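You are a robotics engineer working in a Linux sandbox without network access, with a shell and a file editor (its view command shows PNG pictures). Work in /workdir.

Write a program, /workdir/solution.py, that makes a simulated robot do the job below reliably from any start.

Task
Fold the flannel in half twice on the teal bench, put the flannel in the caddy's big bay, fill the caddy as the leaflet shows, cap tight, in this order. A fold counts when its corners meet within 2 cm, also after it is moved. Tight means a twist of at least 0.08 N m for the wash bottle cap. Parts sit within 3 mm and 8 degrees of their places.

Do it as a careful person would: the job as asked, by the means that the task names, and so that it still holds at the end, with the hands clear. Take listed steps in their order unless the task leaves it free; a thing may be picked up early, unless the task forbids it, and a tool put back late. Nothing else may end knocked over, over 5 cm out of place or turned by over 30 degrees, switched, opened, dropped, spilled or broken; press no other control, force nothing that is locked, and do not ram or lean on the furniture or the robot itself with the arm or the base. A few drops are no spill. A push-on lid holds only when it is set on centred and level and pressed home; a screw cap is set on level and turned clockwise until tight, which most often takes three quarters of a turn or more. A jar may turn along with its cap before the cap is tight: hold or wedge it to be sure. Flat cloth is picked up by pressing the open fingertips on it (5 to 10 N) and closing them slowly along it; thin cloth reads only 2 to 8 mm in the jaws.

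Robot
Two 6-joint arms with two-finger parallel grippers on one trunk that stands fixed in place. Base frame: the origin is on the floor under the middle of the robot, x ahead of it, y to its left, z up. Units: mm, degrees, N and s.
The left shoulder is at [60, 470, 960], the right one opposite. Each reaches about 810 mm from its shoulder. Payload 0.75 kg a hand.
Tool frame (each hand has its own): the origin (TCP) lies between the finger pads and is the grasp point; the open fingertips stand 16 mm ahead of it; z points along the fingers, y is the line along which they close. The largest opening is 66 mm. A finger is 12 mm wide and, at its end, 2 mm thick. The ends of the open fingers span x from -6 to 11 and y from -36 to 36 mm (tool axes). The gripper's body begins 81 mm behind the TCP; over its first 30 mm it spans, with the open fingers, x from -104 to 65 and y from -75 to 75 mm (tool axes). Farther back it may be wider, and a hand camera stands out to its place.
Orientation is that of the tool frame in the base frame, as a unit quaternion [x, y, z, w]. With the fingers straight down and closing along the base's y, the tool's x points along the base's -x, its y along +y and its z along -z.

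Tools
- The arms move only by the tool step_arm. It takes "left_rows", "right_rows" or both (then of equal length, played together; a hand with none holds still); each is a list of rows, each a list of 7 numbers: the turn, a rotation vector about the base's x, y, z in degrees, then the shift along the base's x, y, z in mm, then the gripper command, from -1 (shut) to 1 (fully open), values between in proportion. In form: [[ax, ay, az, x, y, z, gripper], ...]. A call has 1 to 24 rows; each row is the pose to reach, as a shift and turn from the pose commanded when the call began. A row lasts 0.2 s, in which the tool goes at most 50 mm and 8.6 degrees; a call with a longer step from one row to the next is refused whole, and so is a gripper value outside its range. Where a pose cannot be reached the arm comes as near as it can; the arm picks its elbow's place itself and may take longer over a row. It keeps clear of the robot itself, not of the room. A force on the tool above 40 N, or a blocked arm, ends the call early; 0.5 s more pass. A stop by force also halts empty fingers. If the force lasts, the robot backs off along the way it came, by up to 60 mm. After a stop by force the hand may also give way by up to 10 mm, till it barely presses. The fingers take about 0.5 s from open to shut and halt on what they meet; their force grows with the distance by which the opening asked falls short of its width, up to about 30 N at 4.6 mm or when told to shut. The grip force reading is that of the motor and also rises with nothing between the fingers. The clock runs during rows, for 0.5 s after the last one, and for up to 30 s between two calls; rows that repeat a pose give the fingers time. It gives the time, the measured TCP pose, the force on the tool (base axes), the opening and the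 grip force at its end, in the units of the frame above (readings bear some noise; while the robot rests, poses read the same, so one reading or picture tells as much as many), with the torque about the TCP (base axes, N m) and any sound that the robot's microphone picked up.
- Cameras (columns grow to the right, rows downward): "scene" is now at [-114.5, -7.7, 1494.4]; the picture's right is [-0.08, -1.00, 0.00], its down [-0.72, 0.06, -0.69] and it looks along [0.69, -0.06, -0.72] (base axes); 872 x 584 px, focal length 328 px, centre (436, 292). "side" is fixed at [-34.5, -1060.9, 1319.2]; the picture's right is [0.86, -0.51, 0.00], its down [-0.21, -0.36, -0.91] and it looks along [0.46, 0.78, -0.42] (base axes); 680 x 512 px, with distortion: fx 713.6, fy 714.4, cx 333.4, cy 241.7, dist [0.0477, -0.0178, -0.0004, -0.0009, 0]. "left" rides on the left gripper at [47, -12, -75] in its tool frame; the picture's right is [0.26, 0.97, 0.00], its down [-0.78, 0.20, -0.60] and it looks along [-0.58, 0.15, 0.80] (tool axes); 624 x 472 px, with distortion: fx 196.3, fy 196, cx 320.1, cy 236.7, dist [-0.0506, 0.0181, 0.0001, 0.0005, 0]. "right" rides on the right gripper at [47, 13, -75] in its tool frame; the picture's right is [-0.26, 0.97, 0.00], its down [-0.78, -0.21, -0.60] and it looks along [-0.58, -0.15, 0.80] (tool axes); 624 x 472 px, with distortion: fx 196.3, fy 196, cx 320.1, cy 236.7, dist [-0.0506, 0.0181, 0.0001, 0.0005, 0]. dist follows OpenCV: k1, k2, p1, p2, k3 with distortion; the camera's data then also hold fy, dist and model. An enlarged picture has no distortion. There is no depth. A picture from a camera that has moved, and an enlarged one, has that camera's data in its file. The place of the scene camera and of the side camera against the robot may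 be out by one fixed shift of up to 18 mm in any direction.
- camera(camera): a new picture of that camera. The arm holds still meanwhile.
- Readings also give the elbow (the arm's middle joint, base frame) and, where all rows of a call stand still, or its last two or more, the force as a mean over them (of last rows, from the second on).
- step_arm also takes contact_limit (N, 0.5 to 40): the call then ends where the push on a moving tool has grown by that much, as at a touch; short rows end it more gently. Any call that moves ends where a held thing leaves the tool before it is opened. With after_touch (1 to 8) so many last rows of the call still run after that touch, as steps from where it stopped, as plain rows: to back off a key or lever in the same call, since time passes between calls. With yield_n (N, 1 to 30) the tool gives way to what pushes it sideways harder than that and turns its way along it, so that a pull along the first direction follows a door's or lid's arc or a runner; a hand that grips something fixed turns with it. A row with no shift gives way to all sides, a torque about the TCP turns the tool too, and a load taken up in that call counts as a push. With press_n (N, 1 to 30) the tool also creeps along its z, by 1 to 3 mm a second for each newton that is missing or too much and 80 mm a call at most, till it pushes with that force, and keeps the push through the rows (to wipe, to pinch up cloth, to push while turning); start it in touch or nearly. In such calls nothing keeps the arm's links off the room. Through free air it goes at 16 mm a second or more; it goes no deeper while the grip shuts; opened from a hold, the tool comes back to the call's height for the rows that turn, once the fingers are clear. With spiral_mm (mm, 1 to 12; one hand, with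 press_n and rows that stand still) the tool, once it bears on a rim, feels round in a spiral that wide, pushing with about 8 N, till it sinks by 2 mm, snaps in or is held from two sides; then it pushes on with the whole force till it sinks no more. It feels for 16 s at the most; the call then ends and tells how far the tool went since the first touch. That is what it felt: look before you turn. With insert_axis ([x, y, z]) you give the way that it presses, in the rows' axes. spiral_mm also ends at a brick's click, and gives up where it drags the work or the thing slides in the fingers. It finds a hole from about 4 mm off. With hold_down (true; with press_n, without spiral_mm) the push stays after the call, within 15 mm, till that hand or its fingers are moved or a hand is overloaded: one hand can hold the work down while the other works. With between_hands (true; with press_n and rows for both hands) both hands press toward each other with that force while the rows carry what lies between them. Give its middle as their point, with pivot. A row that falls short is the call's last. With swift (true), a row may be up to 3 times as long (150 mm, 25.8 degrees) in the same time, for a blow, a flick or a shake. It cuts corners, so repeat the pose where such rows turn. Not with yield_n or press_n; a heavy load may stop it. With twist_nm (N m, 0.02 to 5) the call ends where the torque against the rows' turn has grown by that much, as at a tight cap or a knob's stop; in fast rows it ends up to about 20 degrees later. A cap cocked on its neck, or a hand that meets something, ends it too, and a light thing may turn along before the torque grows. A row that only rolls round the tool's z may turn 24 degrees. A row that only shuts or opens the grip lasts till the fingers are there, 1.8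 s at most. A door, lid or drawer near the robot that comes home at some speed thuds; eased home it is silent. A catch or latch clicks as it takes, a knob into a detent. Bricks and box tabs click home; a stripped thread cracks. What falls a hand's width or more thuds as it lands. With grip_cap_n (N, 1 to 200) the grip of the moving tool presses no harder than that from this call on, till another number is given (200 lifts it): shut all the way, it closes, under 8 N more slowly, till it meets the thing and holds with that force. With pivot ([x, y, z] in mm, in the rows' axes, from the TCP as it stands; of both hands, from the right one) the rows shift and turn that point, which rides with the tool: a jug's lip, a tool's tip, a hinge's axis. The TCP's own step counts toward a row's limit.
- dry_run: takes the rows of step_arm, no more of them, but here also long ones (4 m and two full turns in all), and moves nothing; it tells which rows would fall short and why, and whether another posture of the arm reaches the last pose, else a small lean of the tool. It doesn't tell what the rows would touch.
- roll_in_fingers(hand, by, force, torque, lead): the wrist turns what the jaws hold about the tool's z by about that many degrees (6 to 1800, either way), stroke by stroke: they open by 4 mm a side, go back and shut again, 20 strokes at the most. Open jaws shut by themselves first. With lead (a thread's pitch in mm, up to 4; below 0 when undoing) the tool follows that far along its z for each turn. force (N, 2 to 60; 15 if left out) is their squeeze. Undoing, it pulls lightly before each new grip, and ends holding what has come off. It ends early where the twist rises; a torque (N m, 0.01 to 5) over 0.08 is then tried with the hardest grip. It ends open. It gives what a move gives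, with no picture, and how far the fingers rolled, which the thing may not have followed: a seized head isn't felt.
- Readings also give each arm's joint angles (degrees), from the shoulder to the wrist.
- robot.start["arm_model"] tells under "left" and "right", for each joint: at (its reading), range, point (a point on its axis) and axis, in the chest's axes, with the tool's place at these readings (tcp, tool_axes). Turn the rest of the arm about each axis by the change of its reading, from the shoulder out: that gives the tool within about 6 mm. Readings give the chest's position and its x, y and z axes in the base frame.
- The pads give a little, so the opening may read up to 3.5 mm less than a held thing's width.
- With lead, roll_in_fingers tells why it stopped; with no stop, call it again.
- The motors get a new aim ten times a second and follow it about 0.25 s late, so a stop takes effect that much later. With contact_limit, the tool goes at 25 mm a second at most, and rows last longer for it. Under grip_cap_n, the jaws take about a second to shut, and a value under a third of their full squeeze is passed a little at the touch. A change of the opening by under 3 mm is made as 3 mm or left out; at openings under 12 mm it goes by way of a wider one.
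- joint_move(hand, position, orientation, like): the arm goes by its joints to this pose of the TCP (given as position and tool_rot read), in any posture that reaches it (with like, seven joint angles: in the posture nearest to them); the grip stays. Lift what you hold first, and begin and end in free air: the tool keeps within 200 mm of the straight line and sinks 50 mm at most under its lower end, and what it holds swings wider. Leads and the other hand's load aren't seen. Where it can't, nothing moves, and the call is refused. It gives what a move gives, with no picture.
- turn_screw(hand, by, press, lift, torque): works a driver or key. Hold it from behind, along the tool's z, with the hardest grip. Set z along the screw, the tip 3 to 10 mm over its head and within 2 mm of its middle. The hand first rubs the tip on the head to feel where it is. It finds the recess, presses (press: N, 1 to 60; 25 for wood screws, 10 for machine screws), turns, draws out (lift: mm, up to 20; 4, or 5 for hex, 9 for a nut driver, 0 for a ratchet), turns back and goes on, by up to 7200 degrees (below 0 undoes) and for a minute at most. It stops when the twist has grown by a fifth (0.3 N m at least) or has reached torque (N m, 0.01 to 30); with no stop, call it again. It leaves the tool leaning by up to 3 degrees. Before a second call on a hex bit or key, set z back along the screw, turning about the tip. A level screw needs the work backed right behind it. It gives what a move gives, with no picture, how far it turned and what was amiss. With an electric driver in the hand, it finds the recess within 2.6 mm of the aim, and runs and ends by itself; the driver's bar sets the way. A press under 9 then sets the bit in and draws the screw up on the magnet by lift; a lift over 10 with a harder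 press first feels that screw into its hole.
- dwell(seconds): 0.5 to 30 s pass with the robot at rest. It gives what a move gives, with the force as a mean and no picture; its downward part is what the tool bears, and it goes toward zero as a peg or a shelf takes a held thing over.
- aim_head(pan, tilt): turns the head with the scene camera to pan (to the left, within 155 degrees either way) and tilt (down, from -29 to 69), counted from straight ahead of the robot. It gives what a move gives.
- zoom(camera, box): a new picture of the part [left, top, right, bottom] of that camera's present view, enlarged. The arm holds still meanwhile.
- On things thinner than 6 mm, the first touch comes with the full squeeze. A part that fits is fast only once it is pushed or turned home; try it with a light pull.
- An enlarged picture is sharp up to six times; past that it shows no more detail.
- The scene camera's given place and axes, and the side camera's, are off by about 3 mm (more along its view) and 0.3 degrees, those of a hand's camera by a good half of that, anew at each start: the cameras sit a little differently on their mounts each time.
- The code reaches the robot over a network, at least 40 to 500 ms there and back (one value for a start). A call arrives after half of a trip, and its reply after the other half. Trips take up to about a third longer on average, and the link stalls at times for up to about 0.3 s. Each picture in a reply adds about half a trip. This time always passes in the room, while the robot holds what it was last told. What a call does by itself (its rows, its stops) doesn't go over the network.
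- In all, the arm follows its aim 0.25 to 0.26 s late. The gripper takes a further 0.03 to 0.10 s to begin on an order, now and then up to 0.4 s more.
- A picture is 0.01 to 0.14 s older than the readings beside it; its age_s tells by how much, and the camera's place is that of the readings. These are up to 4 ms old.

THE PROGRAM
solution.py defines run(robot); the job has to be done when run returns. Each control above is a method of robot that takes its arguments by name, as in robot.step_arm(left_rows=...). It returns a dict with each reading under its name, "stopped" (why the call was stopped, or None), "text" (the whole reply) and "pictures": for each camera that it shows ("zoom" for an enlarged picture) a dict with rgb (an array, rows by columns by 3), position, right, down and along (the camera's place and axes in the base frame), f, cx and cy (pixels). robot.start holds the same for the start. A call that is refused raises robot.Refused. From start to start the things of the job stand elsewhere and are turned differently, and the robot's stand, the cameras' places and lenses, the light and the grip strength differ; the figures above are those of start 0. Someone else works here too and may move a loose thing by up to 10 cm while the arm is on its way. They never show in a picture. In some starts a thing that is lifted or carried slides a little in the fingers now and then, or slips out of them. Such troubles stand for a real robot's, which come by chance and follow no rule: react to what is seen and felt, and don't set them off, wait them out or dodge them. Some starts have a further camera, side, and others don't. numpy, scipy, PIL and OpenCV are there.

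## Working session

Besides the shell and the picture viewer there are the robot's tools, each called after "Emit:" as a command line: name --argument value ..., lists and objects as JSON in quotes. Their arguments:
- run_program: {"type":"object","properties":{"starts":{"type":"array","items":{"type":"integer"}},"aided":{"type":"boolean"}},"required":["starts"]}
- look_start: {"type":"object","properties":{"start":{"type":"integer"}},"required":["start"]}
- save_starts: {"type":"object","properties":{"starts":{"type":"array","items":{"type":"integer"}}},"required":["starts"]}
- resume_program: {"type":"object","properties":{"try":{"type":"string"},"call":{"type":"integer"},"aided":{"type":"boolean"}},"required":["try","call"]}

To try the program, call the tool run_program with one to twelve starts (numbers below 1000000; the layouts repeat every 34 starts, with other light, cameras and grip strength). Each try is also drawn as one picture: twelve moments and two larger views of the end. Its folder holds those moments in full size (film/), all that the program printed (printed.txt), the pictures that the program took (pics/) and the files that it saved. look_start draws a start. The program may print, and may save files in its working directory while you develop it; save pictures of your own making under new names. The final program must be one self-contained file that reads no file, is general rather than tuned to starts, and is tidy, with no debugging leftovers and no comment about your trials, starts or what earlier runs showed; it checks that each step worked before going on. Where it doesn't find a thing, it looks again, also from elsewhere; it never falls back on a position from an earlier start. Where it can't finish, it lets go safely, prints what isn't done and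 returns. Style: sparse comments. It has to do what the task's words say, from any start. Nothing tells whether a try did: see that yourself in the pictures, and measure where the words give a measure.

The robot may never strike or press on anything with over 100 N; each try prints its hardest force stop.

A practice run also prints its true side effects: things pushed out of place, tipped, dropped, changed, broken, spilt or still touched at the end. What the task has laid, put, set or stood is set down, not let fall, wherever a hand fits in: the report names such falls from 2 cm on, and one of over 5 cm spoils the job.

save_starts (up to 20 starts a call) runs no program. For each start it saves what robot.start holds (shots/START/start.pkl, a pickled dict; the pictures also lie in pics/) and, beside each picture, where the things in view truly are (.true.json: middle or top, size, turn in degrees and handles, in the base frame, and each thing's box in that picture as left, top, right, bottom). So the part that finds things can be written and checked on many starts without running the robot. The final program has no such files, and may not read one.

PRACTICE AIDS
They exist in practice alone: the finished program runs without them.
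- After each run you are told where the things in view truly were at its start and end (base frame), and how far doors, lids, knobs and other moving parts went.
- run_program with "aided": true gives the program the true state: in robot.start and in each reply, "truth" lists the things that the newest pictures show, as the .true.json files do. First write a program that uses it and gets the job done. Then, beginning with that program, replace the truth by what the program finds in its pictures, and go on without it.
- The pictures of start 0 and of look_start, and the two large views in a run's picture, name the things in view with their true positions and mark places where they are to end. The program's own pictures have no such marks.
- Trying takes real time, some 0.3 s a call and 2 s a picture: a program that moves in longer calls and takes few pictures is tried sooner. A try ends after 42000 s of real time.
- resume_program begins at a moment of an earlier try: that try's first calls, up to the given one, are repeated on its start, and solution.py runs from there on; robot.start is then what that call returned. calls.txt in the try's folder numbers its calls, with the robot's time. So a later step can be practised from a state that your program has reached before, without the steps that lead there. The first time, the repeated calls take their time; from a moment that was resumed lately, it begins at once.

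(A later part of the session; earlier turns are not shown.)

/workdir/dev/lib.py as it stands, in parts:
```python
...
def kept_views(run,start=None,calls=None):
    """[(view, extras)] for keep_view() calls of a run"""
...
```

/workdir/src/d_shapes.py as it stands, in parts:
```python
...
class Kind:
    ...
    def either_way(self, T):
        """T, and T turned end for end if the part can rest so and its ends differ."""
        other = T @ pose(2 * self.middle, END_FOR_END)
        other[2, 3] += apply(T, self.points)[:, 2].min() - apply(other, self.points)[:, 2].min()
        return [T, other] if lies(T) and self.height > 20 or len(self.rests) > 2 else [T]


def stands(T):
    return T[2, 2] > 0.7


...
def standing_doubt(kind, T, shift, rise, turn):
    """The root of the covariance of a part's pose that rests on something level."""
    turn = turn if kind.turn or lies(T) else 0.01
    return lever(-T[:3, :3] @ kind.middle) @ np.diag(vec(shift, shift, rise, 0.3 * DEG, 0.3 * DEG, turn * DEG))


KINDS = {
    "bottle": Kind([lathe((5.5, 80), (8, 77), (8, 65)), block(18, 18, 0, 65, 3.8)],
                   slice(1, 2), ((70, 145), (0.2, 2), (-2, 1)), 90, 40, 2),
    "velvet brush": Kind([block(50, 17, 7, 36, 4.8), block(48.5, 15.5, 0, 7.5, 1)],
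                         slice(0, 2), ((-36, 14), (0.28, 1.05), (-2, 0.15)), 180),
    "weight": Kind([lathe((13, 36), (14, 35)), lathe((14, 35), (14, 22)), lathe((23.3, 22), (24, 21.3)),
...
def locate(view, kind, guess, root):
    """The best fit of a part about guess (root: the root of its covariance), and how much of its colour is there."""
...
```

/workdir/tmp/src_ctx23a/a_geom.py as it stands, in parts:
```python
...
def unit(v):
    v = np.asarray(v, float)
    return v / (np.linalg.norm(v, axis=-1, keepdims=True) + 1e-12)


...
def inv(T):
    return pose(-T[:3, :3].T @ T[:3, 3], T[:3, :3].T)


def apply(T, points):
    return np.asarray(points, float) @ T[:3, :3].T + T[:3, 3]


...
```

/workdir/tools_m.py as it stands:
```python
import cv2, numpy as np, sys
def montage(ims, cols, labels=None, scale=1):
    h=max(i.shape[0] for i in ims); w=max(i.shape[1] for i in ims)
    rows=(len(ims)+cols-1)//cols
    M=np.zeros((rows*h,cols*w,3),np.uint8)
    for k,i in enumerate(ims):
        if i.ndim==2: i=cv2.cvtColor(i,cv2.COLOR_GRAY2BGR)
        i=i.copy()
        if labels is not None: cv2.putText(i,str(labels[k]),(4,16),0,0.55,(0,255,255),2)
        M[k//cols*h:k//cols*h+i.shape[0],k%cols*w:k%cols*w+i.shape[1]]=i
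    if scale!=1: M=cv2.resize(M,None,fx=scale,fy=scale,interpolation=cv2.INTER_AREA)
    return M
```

```bash
cd /workdir; cat src/b_arm.py
```

```text
# ---------------------------------------------------------------- arms

JOINTS = [0, 1, 3, 4, 5, 6]
LINKS, REACH = 606.0, 597.0
WRIST = 200.0
TIP = 16.0
OPEN = 66.0
STIFFNESS = vec(250e3, 500e3, 400e3, 60e3, 150e3, 20e3)
# Unknowns of an arm: joint zeros, foot shift and turn, camera mount shift and turn, sag.
DOUBT = np.r_[[2 * DEG] * 6, 11, 11, 5, [0.35 * DEG] * 3, [0.5] * 3, [0.25 * DEG] * 3, [0.3 * DEG] * 2]


class Arm:
    """One arm, moved in the bench's frame. It learns how its readings differ from where it truly is."""

    def __init__(self, robot, side):
        self.robot, self.side, self.reply = robot, side, robot.start
        model = robot.start["arm_model"][side]
        chest = np.array(robot.start["chest position"], float)
        self.home = np.radians(model["at"])[JOINTS]
        self.limits = np.radians(model["range"])[JOINTS]
        self.limits[2, 0] = 19 * DEG
        self.points = np.array(model["point"], float)[JOINTS] + chest
        self.axes = unit(np.array(model["axis"], float)[JOINTS])
        self.tool = pose(np.array(model["tcp"]) + chest, square_up(np.array(model["tool_axes"]).T))
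        self.shoulder = self.points[1]
        self.error = np.zeros(len(DOUBT))
        self.error_cov = np.diag(DOUBT ** 2)
        self.sightings = []
        self.grip = 1.0
        self.take(robot.start)
        self.wide = View(robot.start["pictures"][side])
        self.mounts, self.lenses = [inv(self.read) @ self.wide.told], []
        self.lens = self.mounts[0]
        self.find_fingers(self.wide)
        self.rest()

    def _chain(self, q):
        R, t = np.eye(3), np.zeros(3)
        points, axes = np.zeros((6, 3)), np.zeros((6, 3))
        for j in range(6):
            points[j], axes[j] = R @ self.points[j] + t, R @ self.axes[j]
            turn = rot(axes[j] * (q[j] - self.home[j]))
            R, t = turn @ R, turn @ (t - points[j]) + points[j]
        T = pose(t, R) @ self.tool
        return T, np.r_[np.cross(axes, T[:3, 3] - points).T, axes.T], points

    def _true(self, q, error=None):
        e = self.error if error is None else error
        T, J, points = self._chain(q)
        out = [norm((points[4] - points[j])[:2]) / 500 for j in (1, 2)]
        T, J, _ = self._chain(q + e[:6] + np.r_[0, e[18:20] * out, 0, 0, 0])
        foot = pose(self.shoulder + e[6:9], rot(e[9:12])) @ pose(-self.shoulder)
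        return foot @ T, J

    def _solve(self, T, q, forward):
        """The joint angles, on from q, that come nearest to this pose."""
        (low, high), tried = self.limits.T, []
        for _ in range(30):
            now, J = forward(q)[:2]
            miss = gap(T, now) * vec(1, 1, 1, 200, 200, 200)
            tried.append((norm(miss), q))
            if norm(miss) < 0.01:
                break
            J = J * vec(1, 1, 1, 200, 200, 200)[:, None]
            for _ in range(3):
                step = np.linalg.solve(J.T @ J + 4 * np.eye(6), J.T @ miss)
                blocked = (q <= low) & (step < 0) | (q >= high) & (step > 0)
                if not blocked.any():
                    break
                J[:, blocked] = 0
            q = np.clip(q + step * 0.4 / max(np.abs(step).max(), 0.4), low, high)
        return min(tried, key=lambda pair: pair[0])[1]

    def take(self, reply):
        self.reply = reply
        x, y, z, w = unit(self.value("tool_rot"))
        R = rot(unit(vec(x, y, z)) * 2 * np.arctan2(norm(vec(x, y, z)), w))
        self.read = pose(self.value("position"), R)
        self.q = self._solve(self.read, np.radians(self.value("joint angles"))[JOINTS], self._chain)

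    def value(self, name):
        return np.array(self.reply[f"{self.side}_{name}"], float)

    @property
    def T(self):
        return self._true(self.q)[0] @ inv(self._chain(self.q)[0]) @ self.read

    @property
    def facing(self):
        return facing_of(self.aim)

    @property
    def roll(self):
        return wrap(self.facing - self.bearing(self.aim[:3, 3]))

    @property
    def width(self):
        return float(self.value("width"))

    def stretch(self, T):
        """How far beyond reach this tool pose lies (negative: within). Low down, the shoulder's range shortens it."""
        to = apply(T, (0, 0, -WRIST)) - self.shoulder - self.error[6:9]
        kink = 77.2 * DEG - self.limits[1, 1] - self.error[1] - np.arcsin(to[2] / norm(to))
        return norm(to) - min(REACH, LINKS * np.cos(max(kink, 0)))

    def bend(self, T):
        """By how many degrees the wrist is bent in this tool pose: in all, and downward."""
        to = apply(T, (0, 0, -WRIST)) - self.shoulder
        rise = np.arcsin(to[2] / norm(to)) - np.arccos(min(norm(to) / LINKS, 1))
        along, under = (T[:3, 2] @ (toward(heading(to)) * np.cos(a) + UP * np.sin(a)) for a in (rise, rise - np.pi / 2))
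        return np.degrees(np.arccos(along)), np.degrees(np.arctan2(under, along))

    def bearing(self, p):
        return heading(np.asarray(p)[:2] - self.shoulder[:2])

    # Seeing

    def _camera(self, q, error):
        return self._true(q, error)[0] @ self.lens @ pose(error[12:15], rot(error[15:18]))

    def _camera_slopes(self, q):
        T = self._camera(q, self.error)
        return T, np.stack([gap(self._camera(q, self.error + d), T) / d.sum()
                            for d in np.diag(DOUBT * 0.01)], 1)

    def camera_cov(self):
        H = self._camera_slopes(self.q)[1]
        return H @ self.error_cov @ H.T + spread(0.5, 0.15)

    def placed(self, view):
        view.tool = self.T
        view.T = view.tool @ self.lens @ pose(self.error[12:15], rot(self.error[15:18]))
        return view

    def look(self, around=None):
        """A picture from the hand, enlarged about these points if any are given."""
        if around is None:
            picture = self.robot.camera(camera=self.side)["pictures"][self.side]
        else:
            box = self.placed(copy.copy(self.wide)).box_about(around)
            picture = self.robot.zoom(camera=self.side, box=box)["pictures"]["zoom"]
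        view = View(picture)
        self.mounts = self.mounts[-30:] + [inv(self.read) @ view.told]
        self.read = view.told @ inv(mean_pose(self.mounts))
        self.q = self._solve(self.read, self.q, self._chain)
        self.placed(view)
        for side in (-1, 1):
            for part in FINGER:
                view.hide(apply(view.tool, (part + vec(0, self.width / 2, 0)) * vec(1, side, 1)))
        return view

    def find_fingers(self, view):
        lens = fit_fingers(view, mean_pose(self.mounts), self.width)
        if lens is not None:
            self.lenses.append(lens)
            self.lens = mean_pose(self.lenses)

    def learn(self, camera, cov):
        """Takes in that the camera, at the present joint readings, truly stands at this pose."""
        self.sightings.append((self.q.copy(), camera, np.linalg.inv(cov + spread(0.3, 0.08))))
        for _ in range(3):
            A, b = np.diag(DOUBT ** -2), -self.error / DOUBT ** 2
            for q, seen, weight in self.sightings:
                T, H = self._camera_slopes(q)
                miss = gap(seen, T)
                weight = weight / (1 + (miss @ weight @ miss / 60 if _ else 0))
                A, b = A + H.T @ weight @ H, b + H.T @ weight @ miss
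            self.error_cov = np.linalg.inv(A)
            self.error = self.error + self.error_cov @ b
        self.aim = self._true(self.goal)[0]

    # Moving

    def _lead(self, q):
        """How far each joint's command has to lead it: by its sag, by its friction on the side it moves to,
        and by what it gives under the tool's downward push."""
        T, J, points = self._chain(q)
        out = norm(((T[:3, 3] + points[4]) / 2 - self.shoulder)[:2])
        low = vec(-0.32, 0.1 - 0.0042 * out, -0.92, -0.04, -0.17, -0.2)
        high = vec(0.3, 0.28 - 0.0014 * out, -0.14, 0.08, 0.12, 0.25)
        return ((high + low) + self.trend * (high - low)) / 2 * DEG + self.bias - self.push * J[2] / STIFFNESS

    def rest(self):
        """Takes the arm to be held just where it is, as it is after a stop."""
        self.trend, self.bias, self.push, self.adrift = np.zeros(6), np.zeros(6), 0.0, True
        self.command, self.aim, self.goal = self._chain(self.q + self._lead(self.q))[0], self.T, self.q

    def sync(self):
        """In free air: sets the commanded pose outright, if a stop has left it unknown, and bends a straight elbow."""
        if not self.adrift:
            return
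        self.rest()
        T = self.commands([self.raised(self.aim, -99)])[0]
        half = rotvec_of(T[:3, :3]) / 2
        quaternion = np.r_[unit(half) * np.sin(norm(half)), np.cos(norm(half))]
        try:
            self.take(self.robot.joint_move(hand=self.side, position=T[:3, 3].tolist(), orientation=quaternion.tolist(),
                                             like=self.value("joint angles").tolist()))
        except self.robot.Refused:
            return self.rest()
        self.command, self.aim, self.goal, self.adrift = T, self.T, self.q, False

    def commands(self, path, trim=False):
        """The commands that take the tool along these poses. With trim, the last move's miss is made up for."""
        q, commands = self.q, []
        if path[-1][2, 3] > self.aim[2, 3] + 8:
            self.push = 0.0
        for T in path:
            goal = self._solve(T, q, self._true)
            trend = np.clip(self.trend + (goal - q) / (0.08 * DEG), -1, 1)
            if trim and not commands:
                gain = np.where(trend * self.trend > 0, 1.0, 0.55) * vec(0.7, 0.7, 0.65, 0.45, 0.45, 0.45)
                self.bias = np.clip(self.bias + gain * (self.goal - q), -1.5 * DEG, 1.5 * DEG)
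            self.bias = self.bias * np.exp(-np.abs(goal - q).max() / (40 * DEG))
            q, self.trend = goal, trend
            commands.append(self.holding(q))
        self.aim, self.goal = path[-1], q
        return commands

    def holding(self, q):
        aim = q + self._lead(q)
        aim[2] = max(aim[2], 15 * DEG)
        return self._chain(aim)[0]

    def follow(self, path, width=None, trim=False, **options):
        """Plays tool poses, one a row."""
        play({self: (self.commands(path, trim), self.grip_for(width))}, **options)

    def grip_for(self, width):
        return self.grip if width is None else np.clip(np.asarray(width) / 33 - 1, -1, 1)

    def go(self, *stops, **options):
        go({self: stops}, **options)

    def raised(self, T, height):
        """T lifted to at least this height over the bench, and drawn in if it has to be."""
        T = shifted(T, UP * max(BENCH + height - T[2, 3], 0))
        while self.stretch(T) > 0:
            T = shifted(T, -2 * toward(self.bearing(T[:3, 3])))
        return T

    def arc(self, start, end, step=130.0):
        """Poses from start to end on an arc about the shoulder, so as to stay within reach and not wind or flip the wrist."""
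        def unswung(T):
            way = self.bearing(T[:3, 3])
            turn = rot(UP * -way * DEG)
            roll = wrap(facing_of(T) - way)
            return vec(way, roll), pose(turn @ (T[:3, 3] - self.shoulder), rot(UP * -roll * DEG) @ turn @ T[:3, :3])

        (a, A), (b, B) = unswung(start), unswung(end)
        count = int(max(norm(end[:3, 3] - start[:3, 3]), 3 * abs(b - a)[1], 200 * norm(gap(B, A)[3:])) / step) + 1
        poses, least = [], min(20, self.bend(start)[1] - 1, self.bend(end)[1] - 1)
        for s in np.linspace(0, 1, count + 1):
            (way, roll), T = (a + (b - a) * s) * DEG, nudged(A, gap(B, A) * s)
            T = pose(self.shoulder + rot(UP * way) @ T[:3, 3], rot(UP * (way + roll)) @ T[:3, :3])
            while self.bend(T)[1] < least:
                T[:3, :3] = rot(toward(way / DEG + 90) * 2 * DEG) @ T[:3, :3]
            poses.append(self.raised(T, -99))
        return poses[:-1] + [end]

    def swing(self, T, speed=230.0, **options):
        self.go(*self.arc(self.aim, T)[1:], speed=speed, **options)

    def settle(self, T, point=(0, 0, 0), within=0.8, depth=1.2, turn=1.0, tries=6):
        """Corrects the pose until this point of the tool lies so near to where T would have it."""
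        for left in range(tries, -1, -1):
            now = self.T
            miss, twist = apply(T, point) - apply(now, point), gap(T, now)[3:]
            near = norm(miss[:2]) <= within and abs(miss[2]) <= depth and norm(twist) <= turn * DEG
            note('   settle', miss, twist / DEG)  #dev
            if near or not left:
                return near
            R = rot(twist * np.clip(2 * norm(twist) / (turn * DEG) - 1, 0, 1)) @ now[:3, :3]
            miss[2] *= np.clip(2 * abs(miss[2]) / depth - 1, 0, 1)
            goal = pose(apply(now, point) + miss - R @ np.asarray(point, float), R)
            self.follow([goal], trim=True)

    def set_width(self, width, rows=1, **options):
        set_widths([self], width, rows, **options)


def play(moves, **options):
    """Sends commanded poses and grips, the same number for each arm."""
    arms = list(moves)
    count = len(moves[arms[0]][0])
    rows = {arm: [] for arm in arms}
    last = {arm: arm.command for arm in arms}
    for k in range(count):
        steps = {arm: gap(moves[arm][0][k], last[arm]) for arm in arms}
        parts = int(max(max(norm(d[:3]) / 49, norm(d[3:]) / (8.4 * DEG)) for d in steps.values())) + 1
        for arm in arms:
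            grip = np.broadcast_to(moves[arm][1], count)[k]
            rows[arm] += [(nudged(last[arm], steps[arm] * (i + 1) / parts), grip) for i in range(parts)]
            last[arm] = moves[arm][0][k]
    for first in range(0, len(rows[arms[0]]), 24):
        call = {}
        for arm in arms:
            batch = [(gap(T, arm.command), grip) for T, grip in rows[arm][first:first + 24]]
            call[f"{arm.side}_rows"] = [[float(v) for v in (*np.degrees(d[3:]), *d[:3], grip)] for d, grip in batch]
        reply = arms[0].robot.step_arm(**call, **options)
        stop = reply["stopped"] or next((name for name in reply if "out of reach" in name), None)
        for arm in arms:
            arm.take(reply)
            arm.command, arm.grip = rows[arm][first:first + 24][-1]
            if norm(gap(arm.command, arm.read) * vec(1, 1, 1, 200, 200, 200)) > 70:
                stop = stop or f"the {arm.side} hand did not get there"
        if stop:
            for arm in arms:
                arm.rest()
            raise Stopped(stop)


def go(stops, speed=200.0, width=None, trim=False, **options):
    """Moves each arm in straight lines through its tool poses, in step, easing out at the last."""
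    paths = {arm: [arm.aim] for arm in stops}
    legs = list(zip(*stops.values()))
    for leg in legs:
        steps = {arm: gap(T, paths[arm][-1]) for arm, T in zip(stops, leg)}
        shift, turn = (max(norm(d[part]) for d in steps.values()) for part in (slice(3), slice(3, 6)))
        count = int(max(shift / (0.2 * speed), turn / (min(7.5, speed / 15) * DEG))) + 1
        shares = np.arange(1, count + 1) / count
        if leg is legs[-1] and max(shift, 200 * turn) / count > 10:
            shares = np.r_[shares[:-1], 1 - 0.4 / count, 1 - 0.12 / count, 1 - 0.02 / count, 1]
        for arm, path in paths.items():
            path += [nudged(path[-1], steps[arm] * s) for s in shares]
    play({arm: (arm.commands(path[1:], trim), arm.grip_for(width)) for arm, path in paths.items()}, **options)


def set_widths(arms, width, rows=1, **options):
    """Moves the fingers, over so many rows, with the arms still."""
    play({arm: ([arm.command] * rows, np.linspace(arm.grip, arm.grip_for(width), rows + 1)[1:])
          for arm in arms}, **options)
```

```bash
cd /workdir/dev; cat nt.sh; ./nt.sh 181_13 'settle' | tail -60 | cut -c1-200
```

```text
#!/bin/bash
# nt.sh RUN_start [grep -v pattern]
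d=$(ls -d /workdir/runs/$(printf %03d $((10#${1%_*})))_start${1#*_})
cat $d/notes.txt | sed 's/^\[\([0-9]*\) [0-9]*s\] */\1 /; s/array(//g; s/[(),]//g; s/  */ /g' | tr -d "'" | grep -Ev "${2:-^zzz}" | grep -Ev '^ |^$' | cut -c1-190
446 stock stand 0.82 0.96 100 [ 485.8 -232.7 739.64] [ 0.01 -0. 1. ]
446 stock adapter 0.56 0.64 47 [ 542.83 -316.69 758.66] [ 0.52 -0.86 0.01]
446 pick adapter 11.55 tilt 46.52 facing -58.90 9.5 38 True 20 0
448 closely adapter -0.00 0.70 129 [ 1.65 1.4 -2.25 -0.04 -0.03 -3.48]
448 TROUBLE Traceback most recent call last:
<run_path>.Trouble: the adapter could not be picked up
448 CHECKPOINT adapter+
448 pick stylus brush 103.49 tilt 127.21 facing 75.00 27.5 24.6 True 15 0
451 closely stylus brush 0.83 0.89 117 [ 0.78 -0.87 -2.9 -0.05 -0.01 0. ]
453 closely stylus brush 0.73 0.92 123 [-0.17 -0.14 0.19 -0.05 -0.03 -0. ]
457 gripped 23.40 16.60 [ 0.3 0.2 -0.13]
458 set down stylus brush [ 416.06 -317.32 740. ]
461 in hand stylus brush 0.67 0.93 88 [-1.82 -0.25 -0.85 0.02 0.43 -0.04]
465 pick stylus brush 9.86 tilt 40.00 facing -66.78 27.5 24.6 True 15 0
467 closely stylus brush 0.54 0.92 99 [ 4. 2.13 -1.35 -0.01 -0. -1.21]
469 closely stylus brush 0.29 0.91 97 [-0.12 -0.16 -0.02 -0.02 -0.01 0.02]
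472 gripped 23.80 13.00 [-0.09 -0.54 -0.31]
475 in hand stylus brush 0.74 0.94 59 [-1.36 -0.08 -1.66 0.25 -0.4 0.24]
475 caddy 0.85 218 [ 2.07 -1.89 0.22 0.05 -0.17 -0.29]
479 entered [-0.04 1.1 8.66] 15.00 [-1.8 -2.3 2.7]
480 down [-0.11 1.15 1.78] [-6.2 -8.6 8.5]
483 caddy 0.82 278 [-0.17 0.09 0.19 -0.01 -0.2 -0.02]
483 closely stylus brush 0.94 0.91 99 [ 0.49 1.48 1.76 -0.03 -0.03 -0. ]
483 SEATED stylus brush 1.78
483 CHECKPOINT stylus
483 pick velvet brush 33.23 tilt 8.00 facing -78.36 22 34 False 20 0
486 closely velvet brush 1.00 0.89 240 [ 3.13 -2.7 -2.15 0.11 0.06 0.14]
488 closely velvet brush 0.99 0.88 253 [-0.2 0.26 0.12 0.16 0.06 -0.1 ]
491 gripped 33.10 18.80 [ 0.73 -0.37 0.44]
495 in hand velvet brush 0.67 0.73 200 [-0.11 -0.21 -1.08 0.24 -1.57 -0.1 ]
495 caddy 0.92 136 [-0.48 0.52 0.13 0.02 -0.02 0.11]
497 entered [0.61 0.9 1.56] 9.00 [ 0.1 -0.5 4.1]
498 down [ 0.29 0.35 -2.02] [-1.4 -3.2 3.7]
501 caddy 0.88 158 [-0.1 0.02 -0.06 0.11 0.12 -0.03]
501 closely velvet brush 0.48 0.82 278 [ 0.81 -0.06 -0.93 -0. -0. -0.35]
501 SEATED velvet brush -1.21
501 CHECKPOINT velvet
501 pick bottle 7.96 tilt 40.11 facing 89.25 48 36 False 15 0
504 closely bottle 0.97 0.83 128 [ 1.47 -64.29 -3.41 0.93 -0.61 179.94]
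504 pick bottle 8.20 tilt 39.89 facing -90.80 48 36 False 15 0
507 closely bottle 0.71 0.82 126 [ 0.66 59.73 0.46 -0.83 0.27 -179.37]
507 pick bottle 8.03 tilt 40.11 facing 89.82 48 36 False 15 0
510 closely bottle 0.96 0.80 249 [ 0.11 5.32 -0.19 0.21 -0.08 -0.63]
512 closely bottle 0.96 0.81 118 [ -0.88 -64.37 -0.23 -0.99 0.52 -179.45]
512 pick bottle 8.17 tilt 39.89 facing -90.27 48 36 False 15 0
515 closely bottle 0.68 0.83 123 [ 0.86 59.28 -1.09 -0.97 0.4 -179.97]
515 pick bottle 8.03 tilt 40.11 facing 89.76 48 36 False 15 0
518 closely bottle 1.00 0.84 130 [ -0.9 -59.38 1.05 0.91 -0.66 179.33]
518 pick bottle 8.21 tilt 39.89 facing -90.91 48 36 False 15 0
521 closely bottle 0.65 0.82 121 [ 0.75 59.23 -1.47 -0.92 0.49 -179.45]
521 TROUBLE Traceback most recent call last:
<run_path>.Trouble: the bottle could not be picked up
521 CHECKPOINT bottle
521 TROUBLE Traceback most recent call last:
ValueError: matmul: Input operand 0 does not have enough dimensions has 0 gufunc core with signature n?kkm?->n?m? requires 1
523 TROUBLE Traceback most recent call last:
ValueError: matmul: Input operand 0 does not have enough dimensions has 0 gufunc core with signature n?kkm?->n?m? requires 1
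523 TROUBLE Traceback most recent call last:
ValueError: matmul: Input operand 0 does not have enough dimensions has 0 gufunc core with signature n?kkm?->n?m? requires 1
523 END wall 359.90 cpu 79.21
```

```bash
cd /workdir/dev; cat harness.py; cat kv.py
```

```text
# ---- dev harness (never in the final file)
import pickle, time, base64, zlib, traceback
np.set_printoptions(linewidth=200, suppress=True, precision=2)
_NOTES = []
class Logged:
    def __init__(s, robot, first=0):
        s._r = robot; s.n = first; s.start = robot.start; s.Refused = robot.Refused; s.log = [(first, 'start', {}, s._slim(robot.start))]
        s.truth = {}; s._truth(robot.start); s.clock = robot.start.get('clock', 0)
    def _truth(s, r):
        t = r.get('truth')
        if t: s.last_truth = t
    def _slim(s, r):
        r = dict(r); r['pictures'] = {k: {a: b for a, b in p.items() if a != 'rgb'} for k, p in (r.get('pictures') or {}).items()}
        return r
    def __getattr__(s, name):
        f = getattr(s._r, name)
        def call(**kw):
            r = f(**kw); s.n += 1; s.log.append((s.n, name, kw, s._slim(r))); s._truth(r); s.clock = r.get('clock', s.clock)
            if r.get('stopped'): note('STOP', r['stopped'])
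            if 'heard' in r.get('text', ''): note('SOUND', [l for l in r['text'].split('\n') if 'heard' in l])
            return r
        return call
_ROBOT = [None]
def note(*a):
    r = _ROBOT[0]
    line = ('[%d %.0fs] ' % (r.n, r.clock) if r else '') + ' '.join(('%.2f' % x) if isinstance(x, float) else str(x) for x in a)
    _NOTES.append(line)
    if r is None: print(line)
    else:
        with open('notes.txt', 'a') as f: f.write(line + '\n')
KEPT = ('Part', 'Solid', 'Pattern')
def _plain(o):
    if isinstance(o, View): return ('__view__', {k: v for k, v in o.__dict__.items() if k not in ('rgb', 'hidden')})
    if type(o).__name__ in KEPT: return ('__obj__', type(o).__name__, _plain(o.__dict__))
    if isinstance(o, dict): return {k: _plain(v) for k, v in o.items() if k not in ('robot', 'pictures', 'dev_at')}
    if type(o) in (list, tuple): return type(o)(_plain(v) for v in o)
    if type(o).__name__ == 'Arm': return ('__arm__', o.side)
    return o
def checkpoint(job, name):
    if _ROBOT[0] is None: return
    st = dict(call=job.robot.n, job=_plain(job.__dict__), left=_plain(job.left.__dict__), right=_plain(job.right.__dict__))
    name += '+' * sum(('CHECKPOINT ' + name) == l.split('] ', 1)[-1].rstrip('+') for l in _NOTES)
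    pickle.dump(st, open('ck_%s.pkl' % name, 'wb')); note('CHECKPOINT', name)
def restore(robot, st):
    job = Job.__new__(Job); arms = {side: Arm.__new__(Arm) for side in ('left', 'right')}
    def back(o):
        if type(o) is tuple and len(o) > 1 and isinstance(o[0], str):
            if o[0] == '__arm__': return arms[o[1]]
            if o[0] == '__view__':
                v = View.__new__(View); v.__dict__.update(o[1]); v.hidden = np.zeros(v.size[::-1].astype(int), bool); return v
            if o[0] == '__obj__':
                c = globals()[o[1]]; v = c.__new__(c); v.__dict__.update(back(o[2])); return v
        if isinstance(o, dict): return {k: back(v) for k, v in o.items()}
        if type(o) in (list, tuple): return type(o)(back(v) for v in o)
        return o
    for side, a in arms.items(): a.adrift = False; a.push = 0.0; a.__dict__.update(back(st[side])); a.robot = robot; a.limits[2, 0] = 19 * DEG
    job.__dict__.update(back(st['job'])); job.robot = robot
    job.__dict__.setdefault('area', job.caddy[:3, 3].copy())
    if isinstance(job.leaflet, Solid): job.leaflet = inv(job.leaflet.back) @ pose((-87, 0, 0))
    job.__dict__.setdefault('load', None)
    job.__dict__.setdefault('parts', [Part(name) for name in KINDS for _ in range(2 if name == 'adapter' else 1)])
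    job.__dict__.setdefault('pattern', None); job.hands = job.left, job.right
    for p in job.parts: p.__dict__.setdefault('upset', False)
    return job
def keep(name, **things):
    pickle.dump(_plain(things), open('%s.pkl' % name, 'wb'))
def keep_view(view, **more):
    if _ROBOT[0] is None: return
    d = dict(view.__dict__); d['hidden'] = zlib.compress(np.packbits(d['hidden']).tobytes()); d['jpg'] = cv2.imencode('.png', d.pop('rgb'))[1]
    pickle.dump(dict(view=('__view__', d), truth=_ROBOT[0].__dict__.get('last_truth'), **_plain(more)), open('view_%03d.pkl' % _ROBOT[0].n, 'wb'))
def true_thing(robot, name):
    return [t for t in robot.__dict__.get('last_truth', []) if t['name'] == name]
def run(robot):
    st = pickle.loads(zlib.decompress(base64.b64decode(STATE))) if STATE else None
    robot = Logged(robot, st['call'] if st else 0); _ROBOT[0] = robot; t0 = time.time()
    try:
        experiment(restore(robot, st) if st else Job(robot))
    except Exception:
        note(traceback.format_exc()); print(traceback.format_exc()[-150:])
    note('END wall', time.time() - t0, 'cpu', time.process_time())
    pickle.dump(robot.log, open('log.pkl', 'wb'))
def tip_height(arm):
    return min(apply(arm.T, (x, y * arm.width / 2, TIP))[2] for x in (-2, 10) for y in (-1, 1)) - BENCH
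def cloth_note(job, view, what, **more):
    keep_view(view, what=what, **more)
    f = true_thing(job.robot, 'flannel'); c = true_thing(job.robot, 'record care caddy')
    if c: job.off = np.r_[job.caddy[:2, 3] - c[0]['centre'][:2], 0]
    if not f: return
    P = np.array(f[0]['own_corners']) + getattr(job, 'off', 0) - UP * BENCH
    D = np.linalg.norm(P[:, None] - P[None], axis=2)
    note('   TRUE', what, np.round(P).astype(int).tolist(), 'top', f[0]['top_z'] - BENCH, 'AB %.0f DC %.0f max %.0f' % (D[0, 3], D[1, 2], D.max()))
def _stopped(self, *a):
    Exception.__init__(self, *a); note('STOPPED', *a)
Stopped.__init__ = _stopped
# kv.py RUN_start cols width calls...   montage of kept views
from lib import *
r,s=sys.argv[1].split('_'); cols,w=int(sys.argv[2]),int(sys.argv[3])
sel=sys.argv[4:]
calls=[int(a) for a in sel if a.isdigit()] or None; whats=[a for a in sel if not a.isdigit()]
ims=[];names=[]
for v,k in kept_views(int(r),int(s),calls):
    if whats and k.get('what') not in whats: continue
    im=bgr(v.rgb)
    for key,col in (('guess',(255,0,0)),('seen',(0,255,0)),('marks',(0,255,255)),('ends',(255,0,255)),('lines',(255,255,255))):
        p=k.get(key)
        if p is not None and np.shape(p)[-1]==3:
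            for u in v.project(np.reshape(p,(-1,3))): cv2.circle(im,tuple(int(a) for a in u),1 if key=='lines' else 4,col,-1)
    ims.append(cv2.resize(im,(w,int(w*.7)),interpolation=cv2.INTER_AREA)); names.append(k['file'][-7:-4]+' '+str(k.get('what')))
save(montage(ims,cols,names,1.0)); print(len(ims))
```

```bash
cd /workdir/dev; python3 kv.py 181_13 3 520 504 507 510 512 515 518; cat lib.py | head -60
```

```text
6
import sys,glob,os,json,pickle,time
sys.path.insert(0,'/workdir')
from tools_m import montage
for _f in sorted(glob.glob('/workdir/src/[a-y]_*.py')): exec(compile(open(_f).read(),_f,'exec'))
np.set_printoptions(linewidth=200,suppress=True,precision=2)
def load_pic(path):
    d=json.load(open(path[:-4]+'.json')); d['rgb']=np.ascontiguousarray(cv2.imread(path)[...,::-1]); return d
def shot(k): return pickle.load(open(f'/workdir/shots/{k}/start.pkl','rb'))
def truth(k):
    T={}
    for f in glob.glob(f'/workdir/shots/{k}/pics/*.true.json'):
        for th in json.load(open(f))['things']: T[(th['name'],tuple(th.get('centre',th.get('top'))))]=th
    return list(T.values())
def save(im,name='a'): cv2.imwrite(f'/workdir/tmp/{name}.png',im)
def bgr(a): return np.ascontiguousarray(np.clip(a,0,255).astype(np.uint8)[...,::-1])
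def dots(view,px,K=2,box=None,im=None,col=(255,255,255)):
    box=np.array(box if box is not None else [0,0,*view.size]).astype(int)
    if im is None: im=cv2.resize(bgr(view.rgb[box[1]:box[3],box[0]:box[2]]),None,fx=K,fy=K,interpolation=cv2.INTER_CUBIC)
    for u in px: cv2.circle(im,tuple(int(a) for a in (u-box[:2]+.5)*K),1,col,-1)
    return im
def note(*a): print(*a)
def load_log(run):
    d=glob.glob(f'/workdir/runs/{run:03d}_*')[0]
    return d,pickle.load(open(d+'/log.pkl','rb'))
def keep_view(*a,**k): pass
def checkpoint(*a): pass
def cloth_note(*a,**k): pass
class Fake:
    pass
def run_dir(run,start=None): return sorted(glob.glob(f'/workdir/runs/{run:03d}_*'+('start%d'%start if start is not None else '')))[0]
def kept_views(run,start=None,calls=None):
    """[(view, extras)] for keep_view() calls of a run"""
    d=run_dir(run,start); pics={}
    for f in glob.glob(d+'/pics/*.png'):
        j=json.load(open(f[:-4]+'.json')); pics[f]=j
    out=[]
    for f in sorted(glob.glob(d+'/view_*.pkl')):
        if calls is not None and int(f[-7:-4]) not in calls: continue
        k=pickle.load(open(f,'rb')); v=View.__new__(View); v.__dict__.update(k.pop('view')[1])
        if 'jpg' in v.__dict__:
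            import zlib
            v.rgb=cv2.imdecode(v.__dict__.pop('jpg'),1); v.hidden=np.unpackbits(np.frombuffer(zlib.decompress(v.hidden),np.uint8))[:v.rgb[...,0].size].reshape(v.rgb.shape[:2])>0
        if 'rgb' not in v.__dict__:
            g=min(pics,key=lambda g:norm(np.array(pics[g]['position'])-v.told[:3,3])+abs(pics[g]['f']-v.f[0])+abs(pics[g]['cx']-.5-v.c[0]))
            v.rgb=np.ascontiguousarray(cv2.imread(g)[...,::-1])
        if 'hidden' not in v.__dict__: v.hidden=np.zeros(v.rgb.shape[:2],bool)
        k['file']=f; out.append((v,k))
    return out
```

View /workdir/tmp/a.png

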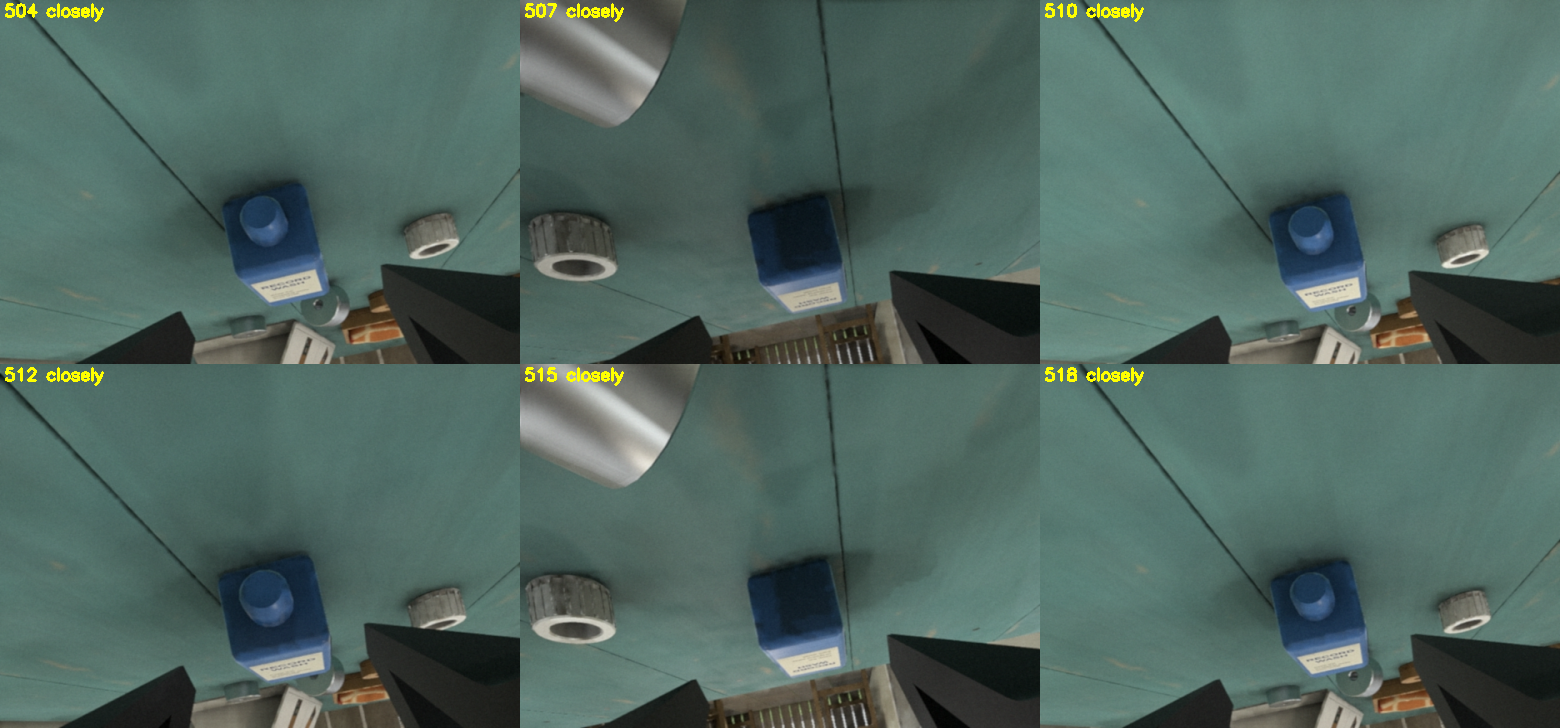

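```bash
cd /workdir/dev; cat > ends.py <<'E'
from lib import *
for r,s in [(177,1),(179,13),(180,13),(181,13),(176,1),(176,21)]:
  try: vs=kept_views(r,s)
  except Exception as e: print(r,s,e); continue
  for v,k in vs:
    if k.get('what')!='closely' or k['name']=='cap': continue
    kind=KINDS[k['name']]; G=k['guess']
    if stands(G) and stands(k['T']) and k['name']!='stylus brush': continue
    gs=kind.either_way(G)
    if len(gs)<2: continue
    hits=[locate(v,kind,T,standing_doubt(kind,T,6,2,9)) for T in gs]
    print(r,s,k['file'][-7:-4],k['name'],np.round(G[:3,2],1),'eye %.2f'%unit(apply(inv(G),v.eye)-kind.middle)[2],' | '.join('sh %.2f n %d sc %.2f ev %.0f'%(f.share,f.count,sc,f.count*(f.share-.55)) for f,sc in hits))
E
python3 ends.py
```

```text
177 1 342 stylus brush [0. 0. 1.] eye 0.95 sh 0.00 n 0 sc 0.00 ev -0 | sh 0.00 n 0 sc 0.00 ev -0
177 1 346 stylus brush [ 0. -0. -1.] eye -0.36 sh 0.92 n 123 sc 0.83 ev 45 | sh 0.36 n 44 sc 0.23 ev -8
177 1 348 stylus brush [ 0. -0. -1.] eye -0.30 sh 0.89 n 118 sc 0.77 ev 41 | sh 0.40 n 50 sc 0.11 ev -7
177 1 361 stylus brush [-0.2 -1.   0. ] eye 0.92 sh 0.94 n 100 sc 1.00 ev 39 | sh 0.70 n 71 sc 1.00 ev 11
177 1 363 stylus brush [-0.2 -1.   0. ] eye 0.94 sh 0.93 n 100 sc 0.99 ev 38 | sh 0.70 n 69 sc 1.00 ev 10
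177 1 379 stylus brush [0. 0. 1.] eye 0.92 sh 0.94 n 103 sc 0.93 ev 41 | sh 0.39 n 39 sc 0.49 ev -6
179 13 326 stylus brush [0. 0. 1.] eye 0.46 sh 0.83 n 100 sc 1.00 ev 28 | sh 0.30 n 40 sc 0.60 ev -10
179 13 328 stylus brush [0. 0. 1.] eye 0.40 sh 0.86 n 107 sc 0.96 ev 33 | sh 0.33 n 44 sc 0.46 ev -10
179 13 342 weight [ 1.   0.1 -0. ] eye 0.13 sh 0.21 n 57 sc 0.31 ev -19 | sh 0.33 n 68 sc 0.15 ev -15
180 13 342 weight [-0.1 -1.   0. ] eye 0.51 sh 0.67 n 203 sc 0.80 ev 23 | sh 0.26 n 49 sc 0.41 ev -14
180 13 344 weight [ 0. -1.  0.] eye 0.46 sh 0.63 n 196 sc 0.84 ev 17 | sh 0.55 n 108 sc 0.59 ev 0
181 13 451 stylus brush [-0.  0. -1.] eye -0.36 sh 0.89 n 117 sc 0.83 ev 39 | sh 0.22 n 27 sc 0.13 ev -9
181 13 453 stylus brush [-0.  0. -1.] eye -0.30 sh 0.92 n 123 sc 0.73 ev 46 | sh 0.35 n 44 sc 0.02 ev -9
181 13 467 stylus brush [-0.4  0.9  0. ] eye 0.92 sh 0.92 n 99 sc 0.54 ev 36 | sh 0.66 n 70 sc 0.63 ev 8
181 13 469 stylus brush [-0.4  0.9  0. ] eye 0.94 sh 0.91 n 97 sc 0.29 ev 35 | sh 0.65 n 59 sc 0.40 ev 6
181 13 483 stylus brush [0. 0. 1.] eye 0.94 sh 0.93 n 101 sc 0.94 ev 38 | sh 0.34 n 33 sc 0.56 ev -7
181 13 504 bottle [-0. -1. -0.] eye 0.93 sh 0.76 n 239 sc 0.85 ev 50 | sh 0.83 n 128 sc 0.97 ev 36
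181 13 507 bottle [0. 1. 0.] eye 0.93 sh 0.67 n 207 sc 0.68 ev 25 | sh 0.82 n 126 sc 0.71 ev 34
181 13 510 bottle [-0. -1. -0.] eye 0.93 sh 0.80 n 249 sc 0.96 ev 62 | sh 0.81 n 120 sc 0.84 ev 31
181 13 512 bottle [-0. -1. -0.] eye 0.94 sh 0.72 n 231 sc 0.91 ev 39 | sh 0.81 n 118 sc 0.97 ev 31
181 13 515 bottle [0. 1. 0.] eye 0.93 sh 0.60 n 188 sc 0.67 ev 10 | sh 0.83 n 123 sc 0.68 ev 35
181 13 518 bottle [-0. -1. -0.] eye 0.92 sh 0.79 n 246 sc 0.98 ev 59 | sh 0.84 n 130 sc 1.00 ev 38
181 13 521 bottle [0. 1. 0.] eye 0.93 sh 0.64 n 199 sc 0.67 ev 19 | sh 0.82 n 121 sc 0.65 ev 32
176 1 342 stylus brush [0. 0. 1.] eye 0.95 sh 0.00 n 0 sc 0.00 ev -0 | sh 0.00 n 0 sc 0.00 ev -0
176 1 346 stylus brush [ 0. -0. -1.] eye -0.36 sh 0.92 n 122 sc 0.83 ev 45 | sh 0.38 n 48 sc 0.02 ev -8
176 1 348 stylus brush [ 0. -0. -1.] eye -0.30 sh 0.92 n 122 sc 0.74 ev 46 | sh 0.45 n 56 sc 0.02 ev -6
176 1 361 stylus brush [-0.9 -0.4  0. ] eye 0.28 sh 0.92 n 125 sc 0.94 ev 46 | sh 0.33 n 42 sc 0.96 ev -9
176 1 363 stylus brush [-0.9 -0.3  0. ] eye 0.34 sh 0.91 n 120 sc 0.95 ev 43 | sh 0.33 n 40 sc 1.00 ev -9
176 1 375 stylus brush [-0.9 -0.4  0. ] eye 0.27 sh 0.94 n 126 sc 0.95 ev 49 | sh 0.38 n 47 sc 0.91 ev -8
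176 1 377 stylus brush [-0.9 -0.4  0. ] eye 0.34 sh 0.95 n 127 sc 0.93 ev 51 | sh 0.41 n 50 sc 0.99 ev -7
176 1 389 stylus brush [-0.9 -0.4  0. ] eye 0.28 sh 0.92 n 123 sc 0.93 ev 46 | sh 0.30 n 37 sc 0.91 ev -9
176 1 391 stylus brush [-0.9 -0.4  0. ] eye 0.34 sh 0.90 n 120 sc 0.92 ev 42 | sh 0.39 n 47 sc 0.98 ev -7
176 1 403 stylus brush [-0.9 -0.4  0. ] eye 0.28 sh 0.94 n 124 sc 0.92 ev 48 | sh 0.41 n 51 sc 0.94 ev -7
176 1 405 stylus brush [-0.9 -0.4  0. ] eye 0.34 sh 0.90 n 119 sc 0.94 ev 42 | sh 0.42 n 50 sc 0.97 ev -7
176 1 418 stylus brush [-0.9 -0.4  0. ] eye 0.28 sh 0.92 n 123 sc 0.94 ev 45 | sh 0.36 n 44 sc 0.95 ev -8
176 1 420 stylus brush [-0.9 -0.4  0. ] eye 0.34 sh 0.90 n 120 sc 0.93 ev 42 | sh 0.42 n 51 sc 0.97 ev -7
176 1 432 stylus brush [-0.9 -0.4  0. ] eye 0.28 sh 0.90 n 121 sc 0.94 ev 43 | sh 0.38 n 47 sc 0.94 ev -8
176 1 434 stylus brush [-0.9 -0.4  0. ] eye 0.34 sh 0.89 n 118 sc 0.94 ev 40 | sh 0.42 n 51 sc 0.98 ev -6
176 1 446 stylus brush [-0.9 -0.4  0. ] eye 0.28 sh 0.90 n 120 sc 0.92 ev 41 | sh 0.34 n 43 sc 0.91 ev -9
176 1 448 stylus brush [-0.9 -0.4  0. ] eye 0.34 sh 0.89 n 118 sc 0.93 ev 40 | sh 0.45 n 54 sc 0.98 ev -5
176 1 464 stylus brush [0.9 0.4 0. ] eye 0.37 sh 0.52 n 64 sc 0.64 ev -2 | sh 0.93 n 126 sc 0.64 ev 48
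176 1 466 stylus brush [-0.9 -0.4 -0. ] eye 0.27 sh 0.95 n 129 sc 0.94 ev 51 | sh 0.33 n 41 sc 0.90 ev -9
176 1 468 stylus brush [-0.9 -0.4 -0. ] eye 0.33 sh 0.97 n 129 sc 0.93 ev 54 | sh 0.38 n 46 sc 0.96 ev -8
176 1 480 stylus brush [-0.9 -0.4  0. ] eye 0.27 sh 0.90 n 120 sc 0.94 ev 41 | sh 0.31 n 39 sc 0.92 ev -9
176 1 482 stylus brush [-0.9 -0.4  0. ] eye 0.34 sh 0.92 n 123 sc 0.95 ev 45 | sh 0.40 n 48 sc 0.94 ev -7
176 1 494 stylus brush [-0.9 -0.4  0. ] eye 0.28 sh 0.93 n 126 sc 0.96 ev 48 | sh 0.37 n 46 sc 0.94 ev -8
176 1 496 stylus brush [-0.9 -0.4  0. ] eye 0.34 sh 0.92 n 122 sc 0.95 ev 45 | sh 0.33 n 40 sc 0.97 ev -9
176 1 508 stylus brush [-0.9 -0.4  0. ] eye 0.27 sh 0.93 n 125 sc 0.94 ev 48 | sh 0.42 n 52 sc 0.94 ev -7
176 1 510 stylus brush [-0.9 -0.4  0. ] eye 0.35 sh 0.92 n 123 sc 0.95 ev 46 | sh 0.41 n 49 sc 0.98 ev -7
176 1 522 stylus brush [-0.9 -0.4  0. ] eye 0.28 sh 0.89 n 119 sc 0.95 ev 41 | sh 0.34 n 43 sc 0.93 ev -9
176 1 524 stylus brush [-0.9 -0.4  0. ] eye 0.35 sh 0.90 n 120 sc 0.92 ev 42 | sh 0.42 n 50 sc 0.99 ev -6
176 1 536 stylus brush [-0.9 -0.4  0. ] eye 0.28 sh 0.89 n 119 sc 0.92 ev 41 | sh 0.38 n 47 sc 0.93 ev -8
176 1 538 stylus brush [-0.9 -0.4  0. ] eye 0.34 sh 0.93 n 124 sc 0.94 ev 47 | sh 0.38 n 45 sc 0.99 ev -8
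176 1 550 stylus brush [-0.9 -0.4  0. ] eye 0.28 sh 0.95 n 127 sc 0.97 ev 51 | sh 0.30 n 37 sc 0.35 ev -9
176 1 552 stylus brush [-0.9 -0.4  0. ] eye 0.34 sh 0.91 n 121 sc 0.93 ev 44 | sh 0.32 n 39 sc 0.71 ev -9
176 1 564 stylus brush [-0.9 -0.4  0. ] eye 0.28 sh 0.91 n 121 sc 0.93 ev 44 | sh 0.33 n 40 sc 0.94 ev -9
176 1 566 stylus brush [-0.9 -0.4  0. ] eye 0.35 sh 0.92 n 122 sc 0.91 ev 45 | sh 0.42 n 50 sc 0.99 ev -6
176 1 582 stylus brush [ 0.9  0.3 -0. ] eye 0.36 sh 0.55 n 68 sc 0.66 ev -0 | sh 0.89 n 118 sc 0.65 ev 41
176 1 584 stylus brush [-0.9 -0.4  0. ] eye 0.28 sh 0.92 n 125 sc 0.93 ev 46 | sh 0.33 n 41 sc 0.92 ev -9
176 1 586 stylus brush [-0.9 -0.4  0. ] eye 0.34 sh 0.91 n 121 sc 0.93 ev 44 | sh 0.41 n 50 sc 0.98 ev -7
176 1 599 stylus brush [-0.9 -0.4  0. ] eye 0.28 sh 0.91 n 123 sc 0.95 ev 44 | sh 0.34 n 42 sc 0.91 ev -9
176 1 601 stylus brush [-0.9 -0.4  0. ] eye 0.34 sh 0.92 n 122 sc 0.94 ev 45 | sh 0.38 n 47 sc 0.98 ev -8
176 1 615 stylus brush [-0.9 -0.4  0. ] eye 0.27 sh 0.90 n 120 sc 0.95 ev 41 | sh 0.35 n 44 sc 0.94 ev -9
176 1 617 stylus brush [-0.9 -0.4  0. ] eye 0.34 sh 0.91 n 121 sc 0.94 ev 44 | sh 0.42 n 52 sc 1.00 ev -7
176 1 629 stylus brush [-0.9 -0.4  0. ] eye 0.27 sh 0.90 n 120 sc 0.95 ev 41 | sh 0.33 n 41 sc 0.94 ev -9
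176 1 631 stylus brush [-0.9 -0.4  0. ] eye 0.34 sh 0.92 n 122 sc 0.94 ev 45 | sh 0.38 n 46 sc 1.00 ev -8
176 1 643 stylus brush [-0.9 -0.4  0. ] eye 0.28 sh 0.92 n 122 sc 0.92 ev 45 | sh 0.38 n 48 sc 0.94 ev -8
176 1 645 stylus brush [-0.9 -0.4  0. ] eye 0.34 sh 0.92 n 122 sc 0.91 ev 45 | sh 0.40 n 49 sc 0.95 ev -7
176 1 657 stylus brush [-0.9 -0.4  0. ] eye 0.28 sh 0.93 n 125 sc 0.93 ev 47 | sh 0.31 n 39 sc 0.92 ev -9
176 1 659 stylus brush [-0.9 -0.4  0. ] eye 0.34 sh 0.92 n 122 sc 0.95 ev 45 | sh 0.40 n 48 sc 1.00 ev -7
176 1 671 stylus brush [-0.9 -0.4  0. ] eye 0.28 sh 0.90 n 120 sc 0.93 ev 42 | sh 0.29 n 36 sc 0.50 ev -10
176 1 673 stylus brush [-0.9 -0.4  0. ] eye 0.34 sh 0.92 n 123 sc 0.94 ev 46 | sh 0.40 n 49 sc 0.96 ev -7
176 1 686 stylus brush [-0.9 -0.4  0. ] eye 0.27 sh 0.92 n 123 sc 0.94 ev 45 | sh 0.33 n 41 sc 0.93 ev -9
176 1 688 stylus brush [-0.9 -0.4  0. ] eye 0.35 sh 0.91 n 121 sc 0.94 ev 44 | sh 0.40 n 50 sc 1.00 ev -7
176 21 309 stylus brush [0. 0. 1.] eye 0.90 sh 0.98 n 99 sc 0.99 ev 43 | sh 0.35 n 38 sc 0.76 ev -8
176 21 311 stylus brush [0. 0. 1.] eye 0.86 sh 0.99 n 104 sc 1.00 ev 46 | sh 0.33 n 34 sc 0.57 ev -7
176 21 326 stylus brush [0. 0. 1.] eye 0.88 sh 0.78 n 82 sc 1.00 ev 19 | sh 0.32 n 34 sc 0.22 ev -8
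```

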